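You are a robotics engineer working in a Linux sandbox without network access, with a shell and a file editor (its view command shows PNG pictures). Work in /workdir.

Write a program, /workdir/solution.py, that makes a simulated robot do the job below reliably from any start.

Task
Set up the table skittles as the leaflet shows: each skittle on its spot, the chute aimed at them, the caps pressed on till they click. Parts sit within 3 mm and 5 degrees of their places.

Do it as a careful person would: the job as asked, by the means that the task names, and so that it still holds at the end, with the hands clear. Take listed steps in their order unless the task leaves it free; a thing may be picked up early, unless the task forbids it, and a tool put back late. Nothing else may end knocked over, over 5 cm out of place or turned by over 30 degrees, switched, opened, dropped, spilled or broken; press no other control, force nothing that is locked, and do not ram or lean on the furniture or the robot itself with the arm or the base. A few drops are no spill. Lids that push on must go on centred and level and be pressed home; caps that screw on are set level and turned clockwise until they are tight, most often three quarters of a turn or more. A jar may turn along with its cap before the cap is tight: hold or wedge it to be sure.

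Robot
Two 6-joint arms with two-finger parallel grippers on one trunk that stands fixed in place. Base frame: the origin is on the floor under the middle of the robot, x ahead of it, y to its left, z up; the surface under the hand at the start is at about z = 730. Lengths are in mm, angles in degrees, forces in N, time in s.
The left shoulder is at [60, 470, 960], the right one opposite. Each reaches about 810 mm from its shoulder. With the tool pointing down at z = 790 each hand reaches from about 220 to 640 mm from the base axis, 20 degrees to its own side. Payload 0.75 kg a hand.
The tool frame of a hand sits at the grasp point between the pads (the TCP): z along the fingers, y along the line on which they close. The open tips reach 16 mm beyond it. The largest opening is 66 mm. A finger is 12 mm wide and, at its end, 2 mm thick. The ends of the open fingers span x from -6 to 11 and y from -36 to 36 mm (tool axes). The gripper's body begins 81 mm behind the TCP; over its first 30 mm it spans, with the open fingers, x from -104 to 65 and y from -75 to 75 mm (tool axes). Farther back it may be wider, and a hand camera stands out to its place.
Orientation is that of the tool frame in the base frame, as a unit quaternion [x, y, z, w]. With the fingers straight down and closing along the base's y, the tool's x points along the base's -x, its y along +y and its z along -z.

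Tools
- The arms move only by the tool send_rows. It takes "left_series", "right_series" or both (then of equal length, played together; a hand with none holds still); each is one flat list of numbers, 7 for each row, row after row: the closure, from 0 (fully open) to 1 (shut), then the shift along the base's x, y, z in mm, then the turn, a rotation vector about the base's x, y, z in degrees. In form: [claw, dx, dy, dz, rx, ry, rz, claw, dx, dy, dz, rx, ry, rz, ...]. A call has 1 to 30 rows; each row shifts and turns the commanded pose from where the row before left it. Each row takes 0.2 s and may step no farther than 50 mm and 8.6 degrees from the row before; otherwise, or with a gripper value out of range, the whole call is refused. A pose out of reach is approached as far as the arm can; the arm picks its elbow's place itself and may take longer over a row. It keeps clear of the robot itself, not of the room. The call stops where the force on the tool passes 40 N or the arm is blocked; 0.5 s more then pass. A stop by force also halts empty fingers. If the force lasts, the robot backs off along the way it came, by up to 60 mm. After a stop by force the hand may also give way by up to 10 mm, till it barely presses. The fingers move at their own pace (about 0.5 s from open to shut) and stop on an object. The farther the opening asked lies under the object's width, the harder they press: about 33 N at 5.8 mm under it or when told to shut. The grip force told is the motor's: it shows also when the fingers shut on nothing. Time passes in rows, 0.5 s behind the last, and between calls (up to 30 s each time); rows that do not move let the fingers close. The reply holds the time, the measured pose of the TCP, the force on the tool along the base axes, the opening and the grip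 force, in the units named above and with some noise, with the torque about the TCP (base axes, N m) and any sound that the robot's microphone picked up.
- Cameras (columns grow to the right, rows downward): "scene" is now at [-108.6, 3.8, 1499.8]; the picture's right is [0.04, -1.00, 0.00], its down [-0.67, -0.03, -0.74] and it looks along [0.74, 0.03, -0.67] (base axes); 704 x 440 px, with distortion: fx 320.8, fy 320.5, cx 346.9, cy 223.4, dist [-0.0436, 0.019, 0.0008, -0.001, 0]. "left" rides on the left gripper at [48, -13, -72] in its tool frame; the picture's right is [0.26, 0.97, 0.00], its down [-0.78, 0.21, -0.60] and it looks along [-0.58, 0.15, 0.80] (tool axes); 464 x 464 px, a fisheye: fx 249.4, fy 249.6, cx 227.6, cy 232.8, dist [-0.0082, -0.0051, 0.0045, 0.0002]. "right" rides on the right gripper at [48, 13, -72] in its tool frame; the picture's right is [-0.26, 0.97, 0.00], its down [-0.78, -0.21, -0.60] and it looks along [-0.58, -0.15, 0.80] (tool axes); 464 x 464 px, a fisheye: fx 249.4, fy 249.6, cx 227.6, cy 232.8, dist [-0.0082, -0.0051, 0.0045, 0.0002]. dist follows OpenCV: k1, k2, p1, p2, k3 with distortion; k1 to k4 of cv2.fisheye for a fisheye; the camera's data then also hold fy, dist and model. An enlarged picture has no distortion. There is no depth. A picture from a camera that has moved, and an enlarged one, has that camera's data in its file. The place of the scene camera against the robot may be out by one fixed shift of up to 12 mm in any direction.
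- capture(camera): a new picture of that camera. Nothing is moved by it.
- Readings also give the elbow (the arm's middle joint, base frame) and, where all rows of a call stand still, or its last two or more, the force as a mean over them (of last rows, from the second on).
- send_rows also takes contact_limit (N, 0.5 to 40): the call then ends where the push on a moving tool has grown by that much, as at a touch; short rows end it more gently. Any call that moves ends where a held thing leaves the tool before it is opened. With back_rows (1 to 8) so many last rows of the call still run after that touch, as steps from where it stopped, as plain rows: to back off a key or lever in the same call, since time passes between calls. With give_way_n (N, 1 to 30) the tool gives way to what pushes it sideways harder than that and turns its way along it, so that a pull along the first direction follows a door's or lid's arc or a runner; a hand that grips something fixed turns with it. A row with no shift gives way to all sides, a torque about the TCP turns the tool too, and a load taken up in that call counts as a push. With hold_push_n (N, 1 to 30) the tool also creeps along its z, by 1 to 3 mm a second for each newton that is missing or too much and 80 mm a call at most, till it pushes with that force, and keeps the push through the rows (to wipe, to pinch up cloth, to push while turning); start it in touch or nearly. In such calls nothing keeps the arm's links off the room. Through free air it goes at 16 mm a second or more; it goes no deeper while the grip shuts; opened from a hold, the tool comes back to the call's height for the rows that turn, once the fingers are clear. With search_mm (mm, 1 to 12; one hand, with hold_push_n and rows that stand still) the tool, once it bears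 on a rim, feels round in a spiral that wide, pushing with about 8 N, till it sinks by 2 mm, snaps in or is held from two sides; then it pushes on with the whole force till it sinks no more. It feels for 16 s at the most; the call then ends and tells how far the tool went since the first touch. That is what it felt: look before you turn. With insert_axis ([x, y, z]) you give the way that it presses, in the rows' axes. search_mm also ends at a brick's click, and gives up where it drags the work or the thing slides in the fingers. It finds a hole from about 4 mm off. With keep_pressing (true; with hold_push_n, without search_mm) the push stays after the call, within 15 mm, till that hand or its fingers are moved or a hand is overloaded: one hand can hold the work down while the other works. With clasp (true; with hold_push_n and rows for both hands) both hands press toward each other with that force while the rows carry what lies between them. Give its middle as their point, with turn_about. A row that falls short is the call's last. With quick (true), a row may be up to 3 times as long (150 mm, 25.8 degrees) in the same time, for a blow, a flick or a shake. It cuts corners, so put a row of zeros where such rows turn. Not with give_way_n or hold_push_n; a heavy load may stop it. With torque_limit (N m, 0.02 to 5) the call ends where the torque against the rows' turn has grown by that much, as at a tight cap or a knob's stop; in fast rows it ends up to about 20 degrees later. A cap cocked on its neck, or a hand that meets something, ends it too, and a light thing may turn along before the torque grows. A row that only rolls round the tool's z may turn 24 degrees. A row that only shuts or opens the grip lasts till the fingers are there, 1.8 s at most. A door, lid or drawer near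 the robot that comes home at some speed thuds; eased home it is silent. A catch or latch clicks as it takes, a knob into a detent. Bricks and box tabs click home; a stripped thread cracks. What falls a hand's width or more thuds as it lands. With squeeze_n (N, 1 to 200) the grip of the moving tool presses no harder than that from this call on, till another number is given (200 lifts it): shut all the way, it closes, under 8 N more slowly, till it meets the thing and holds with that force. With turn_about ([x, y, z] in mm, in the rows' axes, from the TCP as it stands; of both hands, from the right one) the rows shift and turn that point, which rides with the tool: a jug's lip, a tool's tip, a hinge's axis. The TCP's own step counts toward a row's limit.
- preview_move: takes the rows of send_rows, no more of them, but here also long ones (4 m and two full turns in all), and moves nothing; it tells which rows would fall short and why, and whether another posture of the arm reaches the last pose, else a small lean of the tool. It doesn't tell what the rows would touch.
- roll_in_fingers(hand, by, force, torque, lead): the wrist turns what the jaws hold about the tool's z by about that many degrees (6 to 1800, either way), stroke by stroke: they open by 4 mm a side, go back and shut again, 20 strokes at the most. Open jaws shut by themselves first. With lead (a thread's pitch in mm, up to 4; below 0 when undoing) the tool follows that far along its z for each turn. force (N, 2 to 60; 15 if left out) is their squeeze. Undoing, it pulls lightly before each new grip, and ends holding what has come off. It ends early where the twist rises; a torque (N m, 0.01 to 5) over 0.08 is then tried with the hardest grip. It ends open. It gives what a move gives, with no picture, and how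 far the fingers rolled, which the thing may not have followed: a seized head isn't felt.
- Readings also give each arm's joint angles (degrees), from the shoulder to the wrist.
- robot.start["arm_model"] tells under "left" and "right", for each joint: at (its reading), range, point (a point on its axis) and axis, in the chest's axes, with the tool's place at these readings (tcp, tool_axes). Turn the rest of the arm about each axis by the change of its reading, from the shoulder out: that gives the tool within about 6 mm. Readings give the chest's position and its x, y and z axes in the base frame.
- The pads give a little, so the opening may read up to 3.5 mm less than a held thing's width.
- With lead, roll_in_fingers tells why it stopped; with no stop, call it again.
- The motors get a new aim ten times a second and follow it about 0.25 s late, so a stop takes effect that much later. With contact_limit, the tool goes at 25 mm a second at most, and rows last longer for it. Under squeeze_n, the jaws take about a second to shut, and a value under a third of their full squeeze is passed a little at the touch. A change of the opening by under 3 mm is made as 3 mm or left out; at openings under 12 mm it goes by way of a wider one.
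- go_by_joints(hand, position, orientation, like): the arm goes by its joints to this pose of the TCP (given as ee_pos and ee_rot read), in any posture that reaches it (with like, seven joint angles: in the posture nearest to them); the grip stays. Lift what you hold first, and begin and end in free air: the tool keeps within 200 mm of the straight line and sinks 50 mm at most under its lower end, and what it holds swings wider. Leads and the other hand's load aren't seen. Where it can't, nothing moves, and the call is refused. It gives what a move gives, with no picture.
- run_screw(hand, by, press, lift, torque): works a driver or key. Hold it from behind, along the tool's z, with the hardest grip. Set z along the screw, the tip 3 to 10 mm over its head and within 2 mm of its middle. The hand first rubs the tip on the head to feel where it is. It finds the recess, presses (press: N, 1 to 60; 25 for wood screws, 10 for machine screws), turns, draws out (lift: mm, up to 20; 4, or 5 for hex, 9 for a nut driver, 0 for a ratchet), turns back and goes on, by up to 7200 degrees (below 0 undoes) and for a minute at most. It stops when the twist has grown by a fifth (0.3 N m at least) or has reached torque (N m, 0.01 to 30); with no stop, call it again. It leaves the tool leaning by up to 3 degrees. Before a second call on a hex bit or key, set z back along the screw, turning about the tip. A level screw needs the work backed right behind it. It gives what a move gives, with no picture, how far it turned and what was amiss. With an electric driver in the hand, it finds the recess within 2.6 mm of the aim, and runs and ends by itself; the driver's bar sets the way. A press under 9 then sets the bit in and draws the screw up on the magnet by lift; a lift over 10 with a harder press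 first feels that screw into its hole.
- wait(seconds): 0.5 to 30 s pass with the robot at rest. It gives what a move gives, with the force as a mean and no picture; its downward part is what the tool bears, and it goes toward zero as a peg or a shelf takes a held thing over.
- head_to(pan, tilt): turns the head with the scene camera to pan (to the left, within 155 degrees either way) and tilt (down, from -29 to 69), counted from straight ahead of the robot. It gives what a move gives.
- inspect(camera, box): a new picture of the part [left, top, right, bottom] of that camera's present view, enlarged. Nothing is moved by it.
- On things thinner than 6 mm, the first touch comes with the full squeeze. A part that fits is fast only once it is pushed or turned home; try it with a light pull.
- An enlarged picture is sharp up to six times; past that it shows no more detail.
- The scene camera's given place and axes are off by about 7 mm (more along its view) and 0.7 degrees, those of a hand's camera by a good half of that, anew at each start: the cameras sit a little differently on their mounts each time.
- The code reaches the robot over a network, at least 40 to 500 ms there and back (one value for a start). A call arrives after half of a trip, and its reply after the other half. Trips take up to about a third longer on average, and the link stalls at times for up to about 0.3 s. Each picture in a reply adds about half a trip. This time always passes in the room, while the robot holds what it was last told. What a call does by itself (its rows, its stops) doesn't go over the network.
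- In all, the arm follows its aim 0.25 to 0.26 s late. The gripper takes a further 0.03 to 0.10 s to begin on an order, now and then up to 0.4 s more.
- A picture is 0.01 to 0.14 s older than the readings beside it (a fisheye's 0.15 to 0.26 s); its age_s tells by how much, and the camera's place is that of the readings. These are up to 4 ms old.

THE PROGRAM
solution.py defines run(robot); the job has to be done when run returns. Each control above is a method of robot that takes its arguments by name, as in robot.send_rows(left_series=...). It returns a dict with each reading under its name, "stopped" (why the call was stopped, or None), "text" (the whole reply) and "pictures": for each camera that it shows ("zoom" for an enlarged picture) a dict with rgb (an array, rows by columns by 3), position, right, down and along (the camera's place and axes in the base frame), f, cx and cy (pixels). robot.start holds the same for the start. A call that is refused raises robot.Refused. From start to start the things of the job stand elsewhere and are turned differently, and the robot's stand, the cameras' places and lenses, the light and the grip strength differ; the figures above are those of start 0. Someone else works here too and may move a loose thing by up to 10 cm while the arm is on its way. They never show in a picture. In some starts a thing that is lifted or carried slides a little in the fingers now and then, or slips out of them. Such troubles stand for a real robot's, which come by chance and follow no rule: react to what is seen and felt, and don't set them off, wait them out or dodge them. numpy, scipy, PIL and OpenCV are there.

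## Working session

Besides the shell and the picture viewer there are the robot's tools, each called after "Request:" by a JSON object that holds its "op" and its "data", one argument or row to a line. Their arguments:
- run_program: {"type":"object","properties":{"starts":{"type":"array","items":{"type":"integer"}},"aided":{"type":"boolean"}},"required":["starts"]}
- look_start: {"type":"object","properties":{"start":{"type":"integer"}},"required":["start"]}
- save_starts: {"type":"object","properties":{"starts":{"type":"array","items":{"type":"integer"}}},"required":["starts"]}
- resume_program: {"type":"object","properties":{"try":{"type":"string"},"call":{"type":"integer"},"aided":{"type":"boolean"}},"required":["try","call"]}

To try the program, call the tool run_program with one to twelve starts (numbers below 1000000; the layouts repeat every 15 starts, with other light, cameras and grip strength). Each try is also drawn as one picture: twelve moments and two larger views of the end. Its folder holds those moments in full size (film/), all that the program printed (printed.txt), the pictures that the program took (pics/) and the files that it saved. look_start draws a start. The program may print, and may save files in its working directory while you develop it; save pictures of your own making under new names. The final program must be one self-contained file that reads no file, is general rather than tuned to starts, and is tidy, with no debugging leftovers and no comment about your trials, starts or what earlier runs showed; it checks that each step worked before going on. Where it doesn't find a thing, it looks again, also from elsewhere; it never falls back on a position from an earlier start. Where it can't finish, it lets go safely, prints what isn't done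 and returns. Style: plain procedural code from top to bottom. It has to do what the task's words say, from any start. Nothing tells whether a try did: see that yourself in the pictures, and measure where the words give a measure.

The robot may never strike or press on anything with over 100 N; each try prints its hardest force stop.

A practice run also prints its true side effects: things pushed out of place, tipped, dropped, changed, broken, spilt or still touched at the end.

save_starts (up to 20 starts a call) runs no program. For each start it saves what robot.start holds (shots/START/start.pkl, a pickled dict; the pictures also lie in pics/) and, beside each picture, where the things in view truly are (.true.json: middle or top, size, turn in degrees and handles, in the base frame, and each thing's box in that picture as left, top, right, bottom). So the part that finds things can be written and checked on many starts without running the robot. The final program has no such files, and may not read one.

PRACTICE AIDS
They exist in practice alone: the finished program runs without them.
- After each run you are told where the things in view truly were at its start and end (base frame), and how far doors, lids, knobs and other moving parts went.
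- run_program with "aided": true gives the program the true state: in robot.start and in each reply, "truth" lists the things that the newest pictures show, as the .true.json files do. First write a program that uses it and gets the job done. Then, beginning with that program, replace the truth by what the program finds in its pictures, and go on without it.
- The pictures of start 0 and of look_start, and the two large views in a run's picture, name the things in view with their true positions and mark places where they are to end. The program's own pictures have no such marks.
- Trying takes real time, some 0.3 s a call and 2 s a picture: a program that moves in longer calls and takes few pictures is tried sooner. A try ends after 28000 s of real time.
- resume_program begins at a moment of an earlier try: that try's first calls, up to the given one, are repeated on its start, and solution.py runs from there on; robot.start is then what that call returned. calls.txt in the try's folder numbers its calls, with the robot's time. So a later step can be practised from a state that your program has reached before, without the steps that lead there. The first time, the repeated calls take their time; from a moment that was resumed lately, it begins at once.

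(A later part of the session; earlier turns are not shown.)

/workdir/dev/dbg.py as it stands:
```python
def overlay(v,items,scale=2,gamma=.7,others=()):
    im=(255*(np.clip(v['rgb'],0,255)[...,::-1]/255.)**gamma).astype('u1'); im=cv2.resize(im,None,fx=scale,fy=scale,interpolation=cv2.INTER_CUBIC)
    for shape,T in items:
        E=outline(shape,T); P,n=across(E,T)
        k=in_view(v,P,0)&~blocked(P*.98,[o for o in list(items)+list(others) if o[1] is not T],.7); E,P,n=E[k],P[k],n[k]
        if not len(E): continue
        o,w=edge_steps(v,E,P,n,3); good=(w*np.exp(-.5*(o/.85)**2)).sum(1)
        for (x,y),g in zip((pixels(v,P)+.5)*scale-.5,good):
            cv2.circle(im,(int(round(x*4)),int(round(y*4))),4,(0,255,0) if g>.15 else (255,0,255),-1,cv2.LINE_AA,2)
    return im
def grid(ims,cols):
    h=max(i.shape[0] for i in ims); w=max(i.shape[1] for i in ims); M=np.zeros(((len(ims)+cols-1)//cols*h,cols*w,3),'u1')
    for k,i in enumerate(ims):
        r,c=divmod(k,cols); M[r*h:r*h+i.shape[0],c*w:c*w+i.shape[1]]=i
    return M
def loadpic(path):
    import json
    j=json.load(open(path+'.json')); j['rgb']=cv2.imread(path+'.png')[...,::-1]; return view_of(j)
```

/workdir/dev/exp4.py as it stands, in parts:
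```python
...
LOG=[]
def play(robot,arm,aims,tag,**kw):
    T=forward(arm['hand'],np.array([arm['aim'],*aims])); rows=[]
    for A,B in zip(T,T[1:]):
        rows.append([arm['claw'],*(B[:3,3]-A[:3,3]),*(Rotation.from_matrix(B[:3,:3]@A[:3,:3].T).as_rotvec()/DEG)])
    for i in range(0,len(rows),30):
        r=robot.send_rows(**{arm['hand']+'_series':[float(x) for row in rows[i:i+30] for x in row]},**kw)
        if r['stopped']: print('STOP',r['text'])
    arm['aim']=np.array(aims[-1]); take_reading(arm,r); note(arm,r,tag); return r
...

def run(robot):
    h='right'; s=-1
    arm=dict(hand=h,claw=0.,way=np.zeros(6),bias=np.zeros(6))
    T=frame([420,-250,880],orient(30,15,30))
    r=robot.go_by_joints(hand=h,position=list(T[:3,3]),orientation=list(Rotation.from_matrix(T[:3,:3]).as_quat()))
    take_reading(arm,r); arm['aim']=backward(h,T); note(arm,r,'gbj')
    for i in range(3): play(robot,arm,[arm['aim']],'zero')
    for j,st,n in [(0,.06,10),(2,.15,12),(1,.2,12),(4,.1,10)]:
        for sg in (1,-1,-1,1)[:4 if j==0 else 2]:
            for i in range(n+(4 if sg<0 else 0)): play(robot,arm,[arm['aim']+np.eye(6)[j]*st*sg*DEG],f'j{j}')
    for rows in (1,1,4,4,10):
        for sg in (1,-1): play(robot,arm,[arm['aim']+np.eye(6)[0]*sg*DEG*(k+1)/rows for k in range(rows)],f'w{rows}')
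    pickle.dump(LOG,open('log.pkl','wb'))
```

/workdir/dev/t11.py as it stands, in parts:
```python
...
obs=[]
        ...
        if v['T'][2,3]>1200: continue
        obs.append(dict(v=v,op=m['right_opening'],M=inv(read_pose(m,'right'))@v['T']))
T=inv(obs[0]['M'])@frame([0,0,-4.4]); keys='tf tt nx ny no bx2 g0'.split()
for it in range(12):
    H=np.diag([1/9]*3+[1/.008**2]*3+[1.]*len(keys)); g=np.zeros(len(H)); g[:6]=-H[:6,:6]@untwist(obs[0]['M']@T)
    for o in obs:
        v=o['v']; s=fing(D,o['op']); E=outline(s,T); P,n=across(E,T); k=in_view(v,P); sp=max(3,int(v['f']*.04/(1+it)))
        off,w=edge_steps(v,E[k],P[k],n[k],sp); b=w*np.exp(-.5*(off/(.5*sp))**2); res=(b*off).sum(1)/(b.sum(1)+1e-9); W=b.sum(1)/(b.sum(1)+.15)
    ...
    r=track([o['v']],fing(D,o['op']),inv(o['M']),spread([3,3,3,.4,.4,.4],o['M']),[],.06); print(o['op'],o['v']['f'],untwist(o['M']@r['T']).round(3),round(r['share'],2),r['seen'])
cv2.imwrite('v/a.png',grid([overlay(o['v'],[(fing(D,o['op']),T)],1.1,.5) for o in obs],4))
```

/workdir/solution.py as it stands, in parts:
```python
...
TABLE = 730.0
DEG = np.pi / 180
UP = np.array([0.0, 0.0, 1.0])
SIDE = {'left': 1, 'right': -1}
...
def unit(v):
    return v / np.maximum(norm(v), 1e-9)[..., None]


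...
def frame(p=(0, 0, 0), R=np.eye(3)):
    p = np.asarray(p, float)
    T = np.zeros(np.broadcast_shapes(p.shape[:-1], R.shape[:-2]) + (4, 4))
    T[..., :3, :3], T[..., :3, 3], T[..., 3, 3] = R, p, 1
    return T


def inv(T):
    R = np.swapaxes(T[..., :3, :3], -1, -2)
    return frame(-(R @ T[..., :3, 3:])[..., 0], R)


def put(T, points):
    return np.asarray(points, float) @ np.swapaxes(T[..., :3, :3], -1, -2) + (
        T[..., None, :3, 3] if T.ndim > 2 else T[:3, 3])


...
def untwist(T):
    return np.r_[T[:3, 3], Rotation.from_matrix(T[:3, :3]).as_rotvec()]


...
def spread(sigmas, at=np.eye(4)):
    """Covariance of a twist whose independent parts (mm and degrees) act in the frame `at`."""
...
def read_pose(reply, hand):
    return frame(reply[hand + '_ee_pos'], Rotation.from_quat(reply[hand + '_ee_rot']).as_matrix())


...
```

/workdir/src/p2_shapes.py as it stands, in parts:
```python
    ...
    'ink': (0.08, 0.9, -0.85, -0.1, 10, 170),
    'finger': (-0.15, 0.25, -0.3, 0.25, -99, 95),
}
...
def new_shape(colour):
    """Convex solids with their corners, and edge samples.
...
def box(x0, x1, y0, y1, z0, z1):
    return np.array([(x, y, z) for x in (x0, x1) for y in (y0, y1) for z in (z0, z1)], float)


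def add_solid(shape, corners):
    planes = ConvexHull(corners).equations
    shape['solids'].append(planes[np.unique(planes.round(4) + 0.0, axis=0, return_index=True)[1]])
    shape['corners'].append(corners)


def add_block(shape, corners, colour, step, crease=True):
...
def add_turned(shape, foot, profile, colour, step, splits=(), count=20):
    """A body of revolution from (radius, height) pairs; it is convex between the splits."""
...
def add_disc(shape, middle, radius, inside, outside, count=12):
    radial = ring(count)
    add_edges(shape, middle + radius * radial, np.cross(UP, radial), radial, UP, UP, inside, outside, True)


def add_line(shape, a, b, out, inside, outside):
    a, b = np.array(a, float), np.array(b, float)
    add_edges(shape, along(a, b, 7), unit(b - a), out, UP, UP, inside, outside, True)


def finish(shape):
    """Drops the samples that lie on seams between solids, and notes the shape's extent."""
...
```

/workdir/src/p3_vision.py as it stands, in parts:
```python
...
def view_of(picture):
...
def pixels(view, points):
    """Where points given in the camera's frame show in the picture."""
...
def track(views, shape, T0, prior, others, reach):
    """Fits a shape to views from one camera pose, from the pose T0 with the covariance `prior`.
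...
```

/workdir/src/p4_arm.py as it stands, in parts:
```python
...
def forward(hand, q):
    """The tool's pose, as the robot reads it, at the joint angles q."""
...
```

View /workdir/v/a.png

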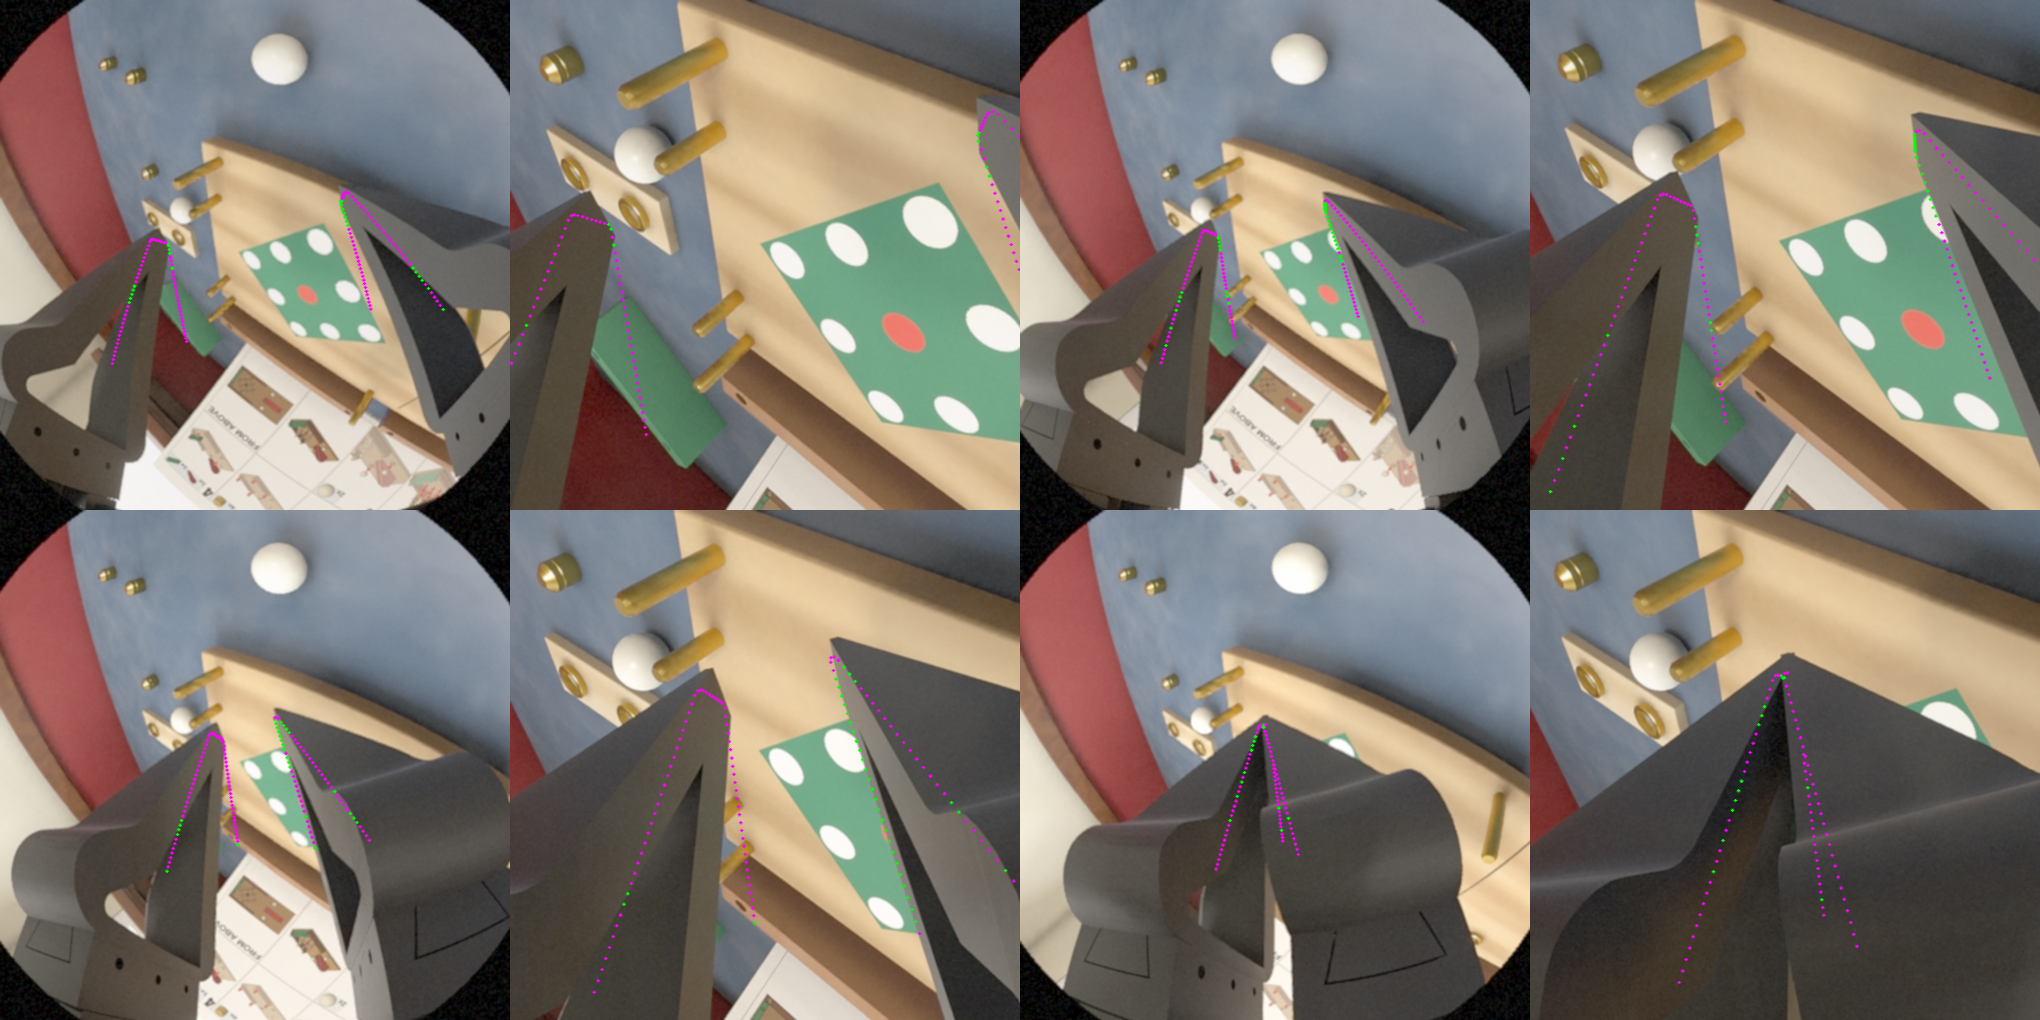

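```bash
cd /workdir && python3 - <<'E'
s=open('dev/t11.py').read()
s=s.replace("np.diag([1/9]*3+[1/.008**2]*3+[1.]*len(keys))","np.diag([1/9]*3+[1/.008**2]*3+[1.]*len(keys))*100").replace("range(12)","range(int(sys.argv[1]))").replace("v['f']*.04/(1+it)","v['f']*.025/(1+it)")
s=s.replace("for o in obs],4)","for o in obs[:6]],3)").replace("1.1,.5","1.3,.5")
open('dev/t11.py','w').write(s)
E
python3 dev/t11.py 0
```

```text
{'tf': 8.0, 'tt': 2.0, 'nx': 19.3, 'ny': 5.8, 'no': 24.8, 'bx2': -20.5, 'g0': 0.0} [ 0.  -0.  -4.4  0.   0.   0. ]
66.0 249.4 [-0.46   0.06  -2.65  -0.007  0.004  0.002] 0.76 134
66.0 509.1 [-0.641  0.471 -3.343  0.002  0.012  0.009] 0.76 69
39.9 249.4 [-0.132 -0.017 -3.437 -0.005 -0.002 -0.001] 0.85 134
39.9 509.7 [-0.398  0.058 -3.021 -0.012 -0.001 -0.004] 0.84 112
20.1 249.4 [-0.335  0.332 -3.284  0.01   0.003  0.011] 0.73 134
20.1 509.7 [-2.47  -0.379  1.93  -0.005 -0.004  0.002] 0.78 133
0.0 249.4 [-1.503 -1.176 -1.067  0.003 -0.008 -0.028] 0.82 103
0.0 510.6 [-0.634 -0.604 -3.295  0.002 -0.011 -0.039] 0.82 102
```

View /workdir/v/a.png

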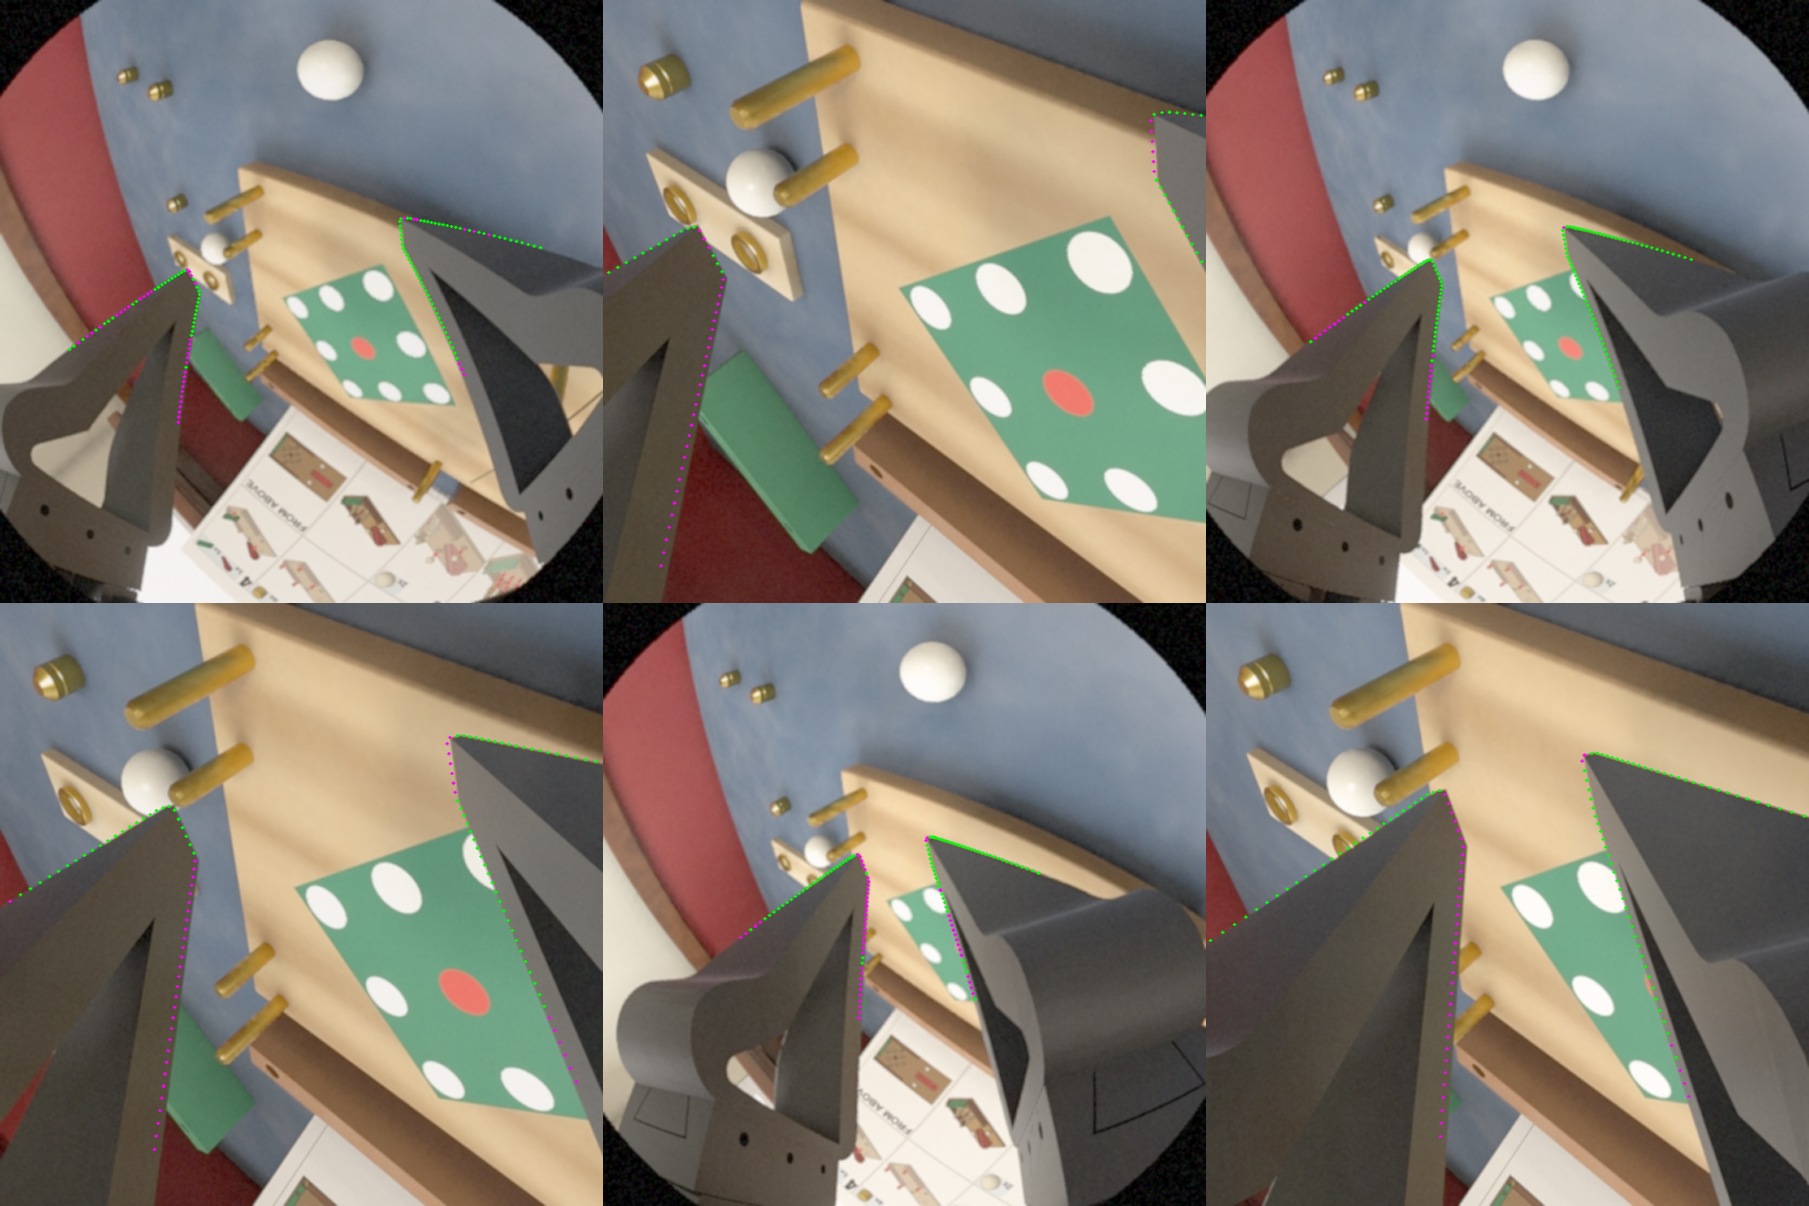

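```bash
cd /workdir && sed -i "s/'finger': (-0.15, 0.25, -0.3, 0.25, -99, 95)/'finger': (-0.2, 0.4, -0.55, 0.3, -99, 120)/" src/p2_shapes.py && sed -i "s/obs.append(dict(v=v,op=m\['right_opening'\]/if m['right_opening']>5: obs.append(dict(v=v,op=m['right_opening']/" dev/t11.py && python3 dev/t11.py 25
```

```text
{'tf': 8.68, 'tt': 1.73, 'nx': 19.81, 'ny': 5.58, 'no': 25.27, 'bx2': -21.33, 'g0': -0.12} [-0.453  0.313 -4.92  -0.002 -0.001  0.004]
66.0 249.4 [-0.333  0.148 -4.815 -0.003  0.002  0.002] 0.96 138
66.0 509.1 [-0.508  0.34  -4.835 -0.002 -0.001  0.004] 1.0 70
39.9 249.4 [ 0.102  0.205 -5.499 -0.003 -0.     0.001] 1.0 138
39.9 509.7 [-0.102  0.276 -5.295 -0.005  0.    -0.001] 1.0 112
20.1 249.4 [ 0.46   0.471 -6.476  0.005  0.003  0.005] 0.95 138
20.1 509.7 [-0.424  0.067 -4.387 -0.003  0.    -0.005] 0.99 131
```

View /workdir/v/a.png

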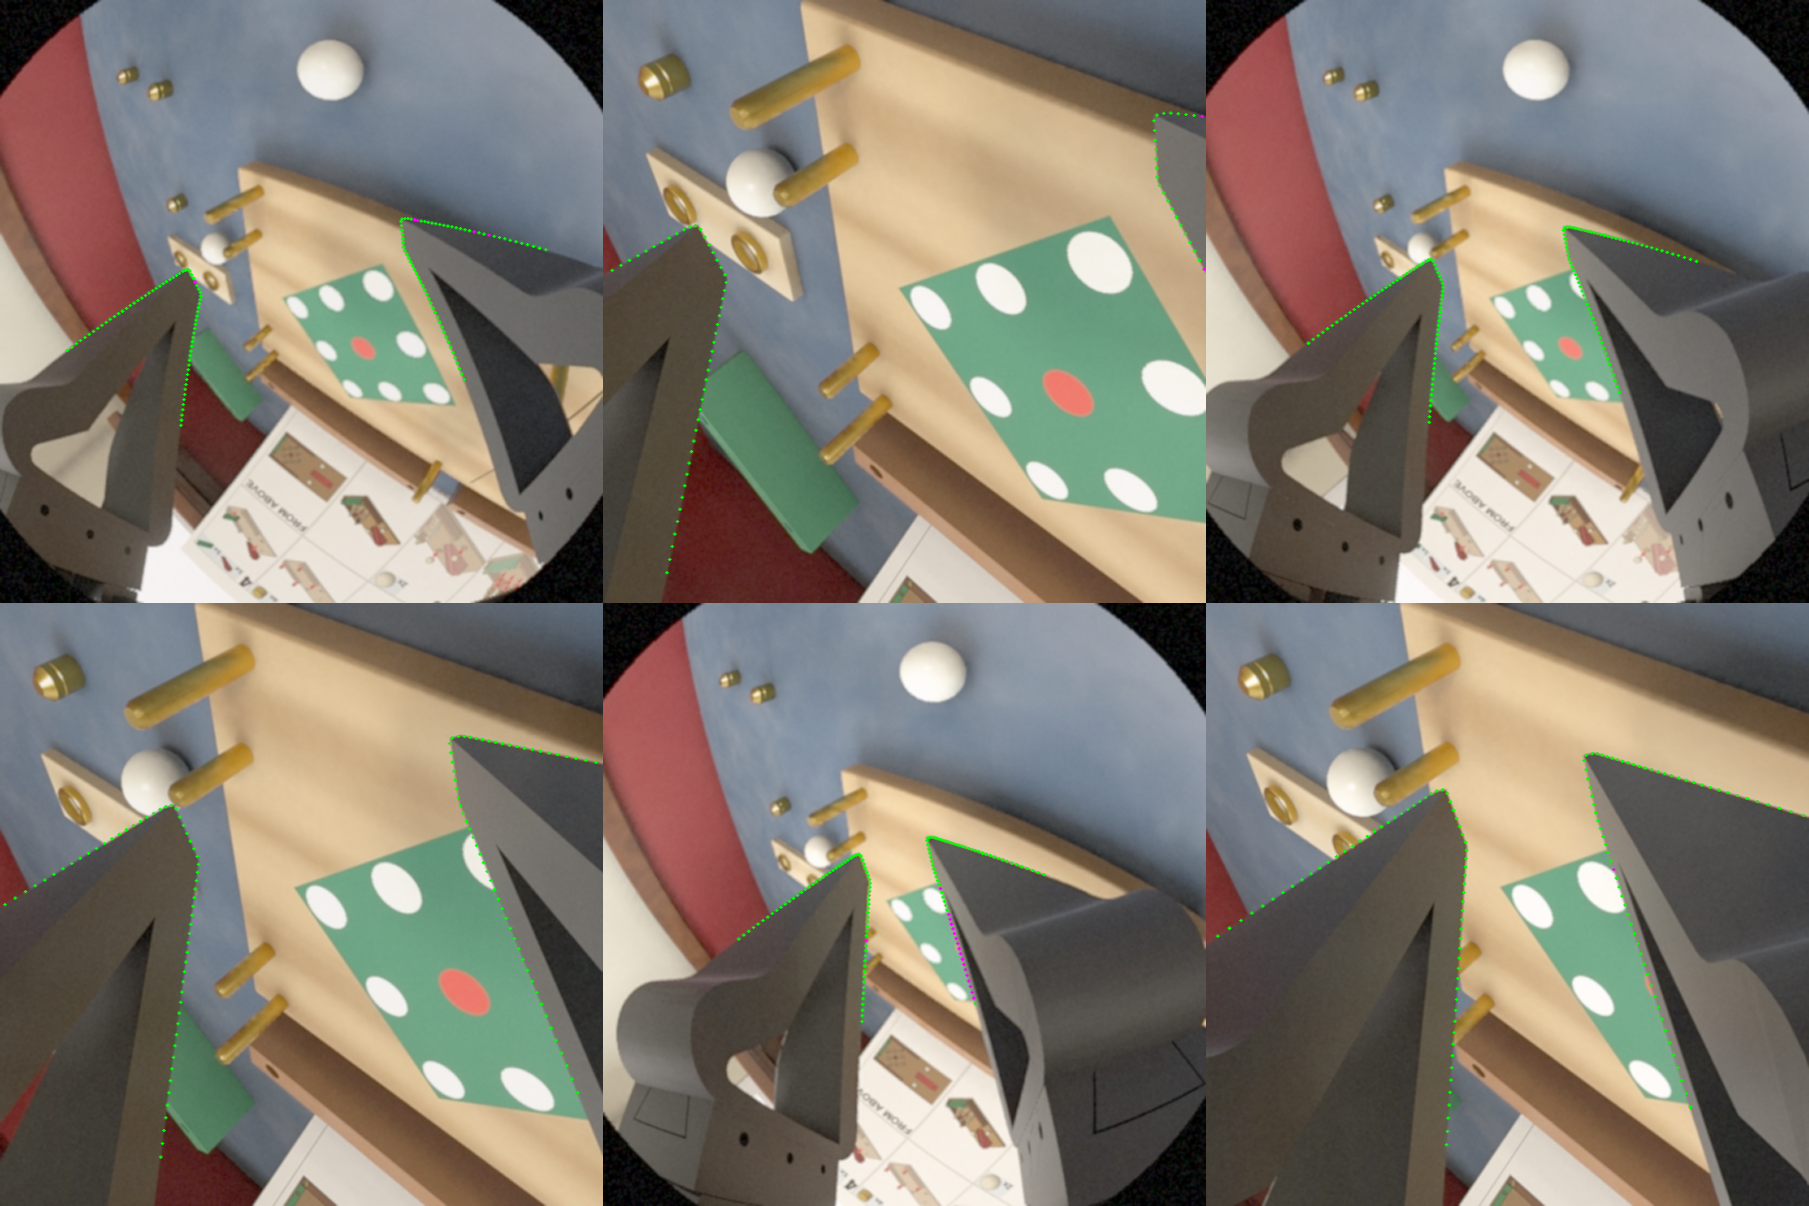

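```bash
cd /workdir
cat >> src/p2_shapes.py <<'E'


DECK = TABLE + 18
SPOTS = [np.array([115.6 + (i + j) * 28.3, (i - j) * 28.3, 0]) for i in (0, 1, -1) for j in (0, 1, -1)]
RAIL_PINS = [np.array([x, y, 0]) for y in (84.0, -84.0) for x in (20.5, 200.5)]
BACK_PINS = [np.array([205.6, y, 0]) for y in (50.0, -50.0)]
CHUTE_PIN = np.array([-165.3, 0, 0])
CHUTE_HOLE = np.array([-54.7, 0, 0])
RINGS = [np.array([-70.3, y, 0]) for y in (62.0, -62.0)]


def add_diamond(shape, middle):
    for spot in SPOTS:
        add_disc(shape, spot - SPOTS[0] + middle, 9.15, 'red' if spot is SPOTS[0] else 'white', 'green')
    for a in (-1, 1):
        for b in (-1, 1):
            add_line(shape, middle + (72 * a, 0, 0), middle + (0, 72 * b, 0), unit(np.array([a, b, 0])), 'green', 'wood')


def diamond_shape():
    shape = new_shape('red')
    add_diamond(shape, np.zeros(3))
    add_solid(shape, box(-50, 50, -50, 50, -0.1, 0))
    return finish(shape)


def board_shape():
    shape = new_shape('wood')
    add_block(shape, box(-219.6, 219.6, -94.3, 94.3, -15, 0), 'wood', 7, False)
    add_diamond(shape, SPOTS[0])
    for a in (-1, 1):
        add_line(shape, (-14.4 + 1.2 * a, -84, 0), (-14.4 + 1.2 * a, 84, 0), np.array([a, 0, 0]), 'ink', 'wood')
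    for middle in RINGS:
        add_turned(shape, middle, [(12, 0), (12, 4.5)], 'brass', 9)
    for pins, top in ((RAIL_PINS, 39.8), ([*BACK_PINS, CHUTE_PIN], 29.5)):
        for pin in pins:
            add_turned(shape, pin, [(3.8, 0), (3.8, top - 1.5), (2.3, top)], 'brass', 5, count=10)
    return finish(shape)


def bar_shape(half, height, hole, colour):
    shape = new_shape(colour)
    add_block(shape, box(-half, half, -9, 9, 0, height), colour, 5)
    for x in (-hole, hole):
        add_disc(shape, np.array([x, 0, height]), 4.75, 'any', colour)
    return finish(shape)


def chute_shape():
    shape = new_shape('red')
    side = [(-70.5, 0), (-70.5, 55.8), (-39.2, 55.8), (70.5, 1.3), (70.5, 0)]
    add_block(shape, np.array([(x, y, z) for x, z in side for y in (-19, 19)]), 'red', 5)
    lip = [(-39.2, 55.8), (-38.8, 63.3), (70.5, 9.1), (70.5, 1.3)]
    for a in (-1, 1):
        add_block(shape, np.array([(x, a * y, z) for x, z in lip for y in (13.3, 19)]), 'red', 5)
    add_disc(shape, CHUTE_HOLE + 55.8 * UP, 4.75, 'any', 'red')
    return finish(shape)


def round_shape(profile, colour, step, splits=()):
    shape = new_shape(colour)
    add_turned(shape, np.zeros(3), profile, colour, step, splits, 24)
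    return finish(shape)


def fingers_shape(opening):
    shape = new_shape('finger')
    end = np.vstack([box(-1.2, 8.7, -0.1, 1.6, 16, 16)[::2], box(-21.3, 19.8, 5.5, 25.2, -39, -39)[::2]])
    for a in (-1, 1):
        add_block(shape, (end + [0, opening / 2, 0]) * [1, a, 1], 'finger', 1.5, False)
        add_solid(shape, (box(-27, 27, 5, 27, -81, -39) + [0, opening / 2, 0]) * [1, a, 1])
    shape['edges'] = shape['edges'][shape['edges'][:, 2] > -25]
    return finish(shape)


SKITTLE = [(8.35, 0), (11, 21), (10.75, 24.5), (5.3, 50.3), (7.55, 61), (7.4, 66.2), (3.1, 72)]
BALL = [(14 * np.sin(a), 14 - 14 * np.cos(a)) for a in np.linspace(0.15, np.pi - 0.15, 15)]
BOARD, DIAMOND = board_shape(), diamond_shape()
SHAPES = {
    'rail': bar_shape(106, 30, 90, 'brown'),
    'back board': bar_shape(73, 50, 50, 'green'),
    'chute': chute_shape(),
    'red skittle': round_shape(SKITTLE, 'red', 2.5, (3,)),
    'pale skittle': round_shape(SKITTLE, 'pale', 2.5, (3,)),
    'ball': round_shape(BALL, 'white', 2.5),
    'cap': round_shape([(8, 0), (7.9, 14.9), (4.5, 18.5)], 'brass', 1.5),
}
E
python3 - <<'E'
s=open('dev/exp4.py').read().split('def play(')[0]
s+='''
def run(robot):
    out={'start':robot.start}
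    for h in SIDE:
        T=frame([300,480*SIDE[h],1050],np.diag([-1.,1,-1]))
        r=robot.go_by_joints(hand=h,position=list(T[:3,3]),orientation=list(Rotation.from_matrix(T[:3,:3]).as_quat()))
    robot.head_to(pan=0,tilt=48)
    p=robot.capture(camera='scene')['pictures']['scene']; v=view_of(p); out['scene']=p
    uv=pixels(v,put(inv(v['T']),box(200,880,-620,560,730,800)))
    lo,hi=uv.min(0),uv.max(0); print(lo,hi,p['f'])
    lo=np.maximum(lo,0); hi=np.minimum(hi,[703,439])
    xs=np.linspace(lo[0],hi[0],4); out['tiles']=[]
    for a,b in zip(xs,xs[1:]):
        p=robot.inspect(camera='scene',box=[int(a)-4,int(lo[1]),int(b)+4,int(hi[1])])['pictures']['zoom']; out['tiles'].append(p); print(p['rgb'].shape,p['f'],p['cx'],p['cy'])
    pickle.dump(out,open('log.pkl','wb'))
'''
open('dev/exp6.py','w').write(s)
E
cat src/p[1234]*.py dev/exp6.py > solution.py
cat > dev/t12.py <<'E'
import pickle,glob
for f in sorted(glob.glob('src/p[1234]*.py'))+['dev/dbg.py']: exec(open(f).read())
np.set_printoptions(suppress=True,linewidth=200)
A=[];ims=[]
for s in range(15):
    st=pickle.load(open(f'shots/{s}/start.pkl','rb'))
    for h in SIDE:
        v=view_of(st['pictures'][h]); M=inv(read_pose(st,h))@v['T']; F=fingers_shape(st[h+'_opening'])
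        r=max((track([v],F,inv(M)@frame(d),spread([3,3,3,.4,.4,.4],M),[],.06) for d in [(0,0,0),(0,0,-4),(0,0,4),(3,0,0),(-3,0,0),(0,3,0),(0,-3,0)]),key=lambda r:r['share'])
        d=untwist(inv(M)@inv(r['T'])); e=untwist(M@r['T']); A.append(np.r_[e[:3],e[3:]/DEG,r['share'],M[:3,3],inv(r['T'])[:3,3]]); ims.append(overlay(v,[(F,r['T'])],.7,.5))
A=np.array(A); print(A.round(1)[:12]); print(A.mean(0).round(2),A.std(0).round(2),A[:,6].min())
cv2.imwrite('v/a.png',grid(ims[:18],6))
E
python3 dev/t12.py
```

```text
[[  8.   -5.2  -3.6  -0.1   0.5   0.1   1.   47.4 -13.8 -71.8  40.   -8.6 -67.9]
 [  0.3   1.1  -4.8  -0.2   0.2   0.1   1.   48.3  13.7 -73.3  48.2  12.8 -68.3]
 [  5.9   1.7   1.8   0.    0.3  -0.1   1.   49.3 -12.1 -72.1  43.8 -13.8 -73.6]
 [ -1.4  -1.3   7.1   0.2   0.3  -0.4   1.   48.2  12.4 -73.1  49.9  13.8 -79.9]
 [  7.1   2.8  -1.4  -0.2  -0.    0.    1.   49.5 -12.9 -71.8  42.3 -15.5 -70.5]
 [  2.   -0.2  -3.9  -0.3  -0.    0.3   1.   48.1  12.5 -73.5  46.1  12.9 -69.6]
 [  1.4   0.   -0.4  -0.1  -0.1  -0.1   1.   49.2 -12.7 -71.8  47.7 -12.4 -71.5]
 [ -2.7  -2.9   3.7   0.    0.1  -0.3   1.   47.8  12.2 -72.9  50.7  15.2 -76.5]
 [ -0.8  -1.6  -1.3   0.2  -0.2   0.5   1.   47.4 -13.9 -72.2  47.9 -13.  -71. ]
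 [  0.7  -4.3   1.2   0.2  -0.3   0.3   1.   48.   13.5 -73.2  47.   17.2 -74.7]
 [  2.6  -2.1  -4.6   0.3   0.3  -0.1   1.   48.3 -14.1 -71.9  46.1 -12.2 -67. ]
 [  4.   -1.6  -2.9   0.1   0.3  -0.    1.   47.9  13.1 -73.1  44.2  14.5 -70. ]]
[  1.2   -0.94  -0.88   0.01   0.08  -0.     0.99  48.19  -0.12 -72.47  47.09   0.8  -71.51] [ 3.2   2.24  4.38  0.2   0.21  0.25  0.01  0.76 13.09  0.67  2.86 12.95  4.22] 0.9602395987519982
```

Request:
{"op": "run_program", "data": {
  "starts": [0]
}}

```text
start 0: the program ran to its end; ended at 5 s after 7 calls; force stops 0; side effects: none; picture: runs/009_start0/film.png
truly, at the start (base frame, mm): skittle board middle [525.0, -70.0, 759.0], turned -90.0 degrees; side rail middle [656.0, 55.0, 745.0], turned -92.0 degrees; side rail middle [663.0, -181.0, 745.0], turned -92.0 degrees; green back board middle [778.0, -389.0, 755.0], turned 44.0 degrees; red chute middle [733.0, 377.0, 762.0], turned 153.0 degrees; pale skittle middle [514.0, 222.0, 766.0], turned 55.0 degrees; pale skittle middle [459.0, 215.0, 766.0], turned 146.0 degrees; pale skittle middle [463.0, 317.0, 766.0], turned 124.0 degrees; pale skittle middle [585.0, 218.0, 766.0], turned -116.0 degrees; red skittle middle [638.0, 224.0, 766.0], turned -178.0 degrees; pale skittle middle [509.0, 290.0, 766.0], turned -72.0 degrees; pale skittle middle [362.0, 203.0, 766.0], turned 10.0 degrees; pale skittle middle [393.0, 139.0, 766.0], turned -105.0 degrees; pale skittle middle [287.0, 284.0, 766.0], turned -173.0 degrees; cream ball middle [518.0, -337.0, 744.0], turned -151.0 degrees; cream ball middle [366.0, -224.0, 744.0], turned -175.0 degrees
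truly, at the end (base frame, mm): skittle board middle [525.0, -70.0, 759.0], turned -90.0 degrees; side rail middle [656.0, 55.0, 745.0], turned -92.0 degrees; side rail middle [663.0, -181.0, 745.0], turned -92.0 degrees; green back board middle [778.0, -389.0, 755.0], turned 44.0 degrees; red chute middle [733.0, 377.0, 762.0], turned 153.0 degrees; pale skittle middle [514.0, 222.0, 766.0], turned 55.0 degrees; pale skittle middle [459.0, 215.0, 766.0], turned 146.0 degrees; pale skittle middle [463.0, 317.0, 766.0], turned 124.0 degrees; pale skittle middle [585.0, 218.0, 766.0], turned -116.0 degrees; red skittle middle [638.0, 224.0, 766.0], turned -178.0 degrees; pale skittle middle [509.0, 290.0, 766.0], turned -72.0 degrees; pale skittle middle [362.0, 203.0, 766.0], turned 10.0 degrees; pale skittle middle [393.0, 139.0, 766.0], turned -105.0 degrees; pale skittle middle [287.0, 284.0, 766.0], turned -173.0 degrees; cream ball middle [518.0, -337.0, 744.0], turned -151.0 degrees; cream ball middle [366.0, -224.0, 744.0], turned -175.0 degrees
[103.3318494  148.62956465] [615.01585085 334.92545513] 320.8
(442, 704, 3) 746.0 727.0 179.3
(442, 704, 3) 755.0 324.0 178.9
(442, 704, 3) 742.1 -79.3 179.5
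```

```bash
cd /workdir && python3 - <<'E'
import pickle,numpy as np
exec(open('src/p1_math.py').read()); exec(open('src/p4_arm.py').read())
np.set_printoptions(suppress=True,linewidth=250,precision=2,floatmode='fixed',sign=' ')
def jac(h,q):
    T=forward(h,q); J=[]
    for d in np.eye(6)*1e-6:
        B=forward(h,q+d); J.append(np.r_[(B[:3,3]-T[:3,3])/1000,Rotation.from_matrix(B[:3,:3]@T[:3,:3].T).as_rotvec()]/1e-6)
    return np.array(J).T
R=pickle.load(open('runs/006_start0/log.pkl','rb'))
for l in R:
    if l['tag']=='press': print(np.degrees(l['aim']-l['q']),-jac(l['hand'],l['q']).T@np.r_[l['F'],l['M']])
R=[l for l in R+pickle.load(open('runs/008_start0/log.pkl','rb')) if l['tag']!='press']
for h in SIDE:
  S=[l for l in R if l['hand']==h]
  X=np.array([np.degrees(l['aim']-l['q']) for l in S]); Y=np.array([-jac(h,l['q']).T@np.r_[l['F'],l['M']] for l in S])
  for j in range(6):
    q=np.array([l['q'] for l in S]); 
    A=np.c_[X[:,j],np.ones(len(X)),np.sin(q[:,1]+.2),np.sin(q[:,1]+q[:,2]),np.sin(q[:,1]+q[:,2]+q[:,4])]; c=np.linalg.lstsq(A,Y[:,j],rcond=None)[0]; print(h,j,c,(A@c-Y[:,j]).std(),Y[:,j].std(),X[:,j].std())
E
```

```text
[ 0.09 -0.21 -0.31  0.27 -0.38  0.01] [ 0.43  0.86  0.52  0.11  0.03 -0.00]
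[-0.01 -0.35 -0.21  0.30 -0.34 -0.11] [ 0.28  0.65  0.07  0.06 -0.20 -0.01]
[ 0.01 -0.26 -0.30  0.24 -0.19 -0.05] [ 0.12  0.54  0.11  0.05 -0.15  0.04]
[-0.03 -0.27 -0.13  0.31 -0.51 -0.15] [ 0.58  0.41  0.14  0.13 -0.08  0.00]
[-0.01 -0.19 -0.26  0.25 -0.30 -0.09] [ 0.35  0.32 -0.24  0.08 -0.32  0.01]
[-0.01 -0.37 -0.15  0.23 -0.49 -0.07] [-0.14  0.45 -0.33 -0.03 -0.41  0.01]
[-0.02 -0.32 -0.28  0.24 -0.41 -0.09] [-0.41  0.95 -0.13 -0.12 -0.44 -0.00]
[-0.03  0.44 -0.40  0.33 -0.94 -0.16] [-0.29  5.35 -0.39 -0.10 -1.96 -0.02]
[-0.03  1.14 -0.43  0.33 -1.62 -0.17] [-0.06  8.03 -1.99 -0.00 -3.89  0.01]
left 0 [ 0.32 -0.02 -0.06  0.07  0.07] 0.27388357259490875 0.27777567371490186 0.13493362141283097
left 1 [ 0.67  1.28 -0.25 -0.58  0.81] 0.5179436948002334 0.7043907274228051 0.7138860523007637
left 2 [ 1.49  0.03  0.07  0.59  0.41] 0.553490025690988 0.8653404969123173 0.4484722425691271
left 3 [ 0.00 -0.09 -0.04  0.12  0.02] 0.08130033391439952 0.08168807203255345 0.16161731811761337
left 4 [-0.09  0.46 -0.54 -0.21  0.50] 0.3925556353853565 0.39948405884454946 0.2877557136829623
left 5 [ 0.01  0.00 -0.01  0.00  0.01] 0.020687478627922543 0.020848785517009142 0.22077888227599168
right 0 [ 0.27 -0.55  0.01  0.63 -0.00] 0.26091997644406895 0.2639457390373528 0.12450148889387005
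right 1 [ 0.59 -0.97 -0.09  1.75  0.54] 0.425034908746867 0.651863938008736 0.833634431246089
right 2 [ 1.11 -1.25 -0.53  2.25  0.58] 0.5159677423562078 0.6791556951623317 0.37920479640078825
right 3 [-0.01 -0.22  0.07  0.21 -0.05] 0.0813582065230643 0.08190660625174861 0.1934667872182869
right 4 [ 0.05 -1.24 -0.69  1.83  0.33] 0.30886167634553063 0.3252407776679022 0.27775852676242424
right 5 [ 0.00  0.03  0.00 -0.03  0.00] 0.02231617360378621 0.022356166946035864 0.2626321980966962
```

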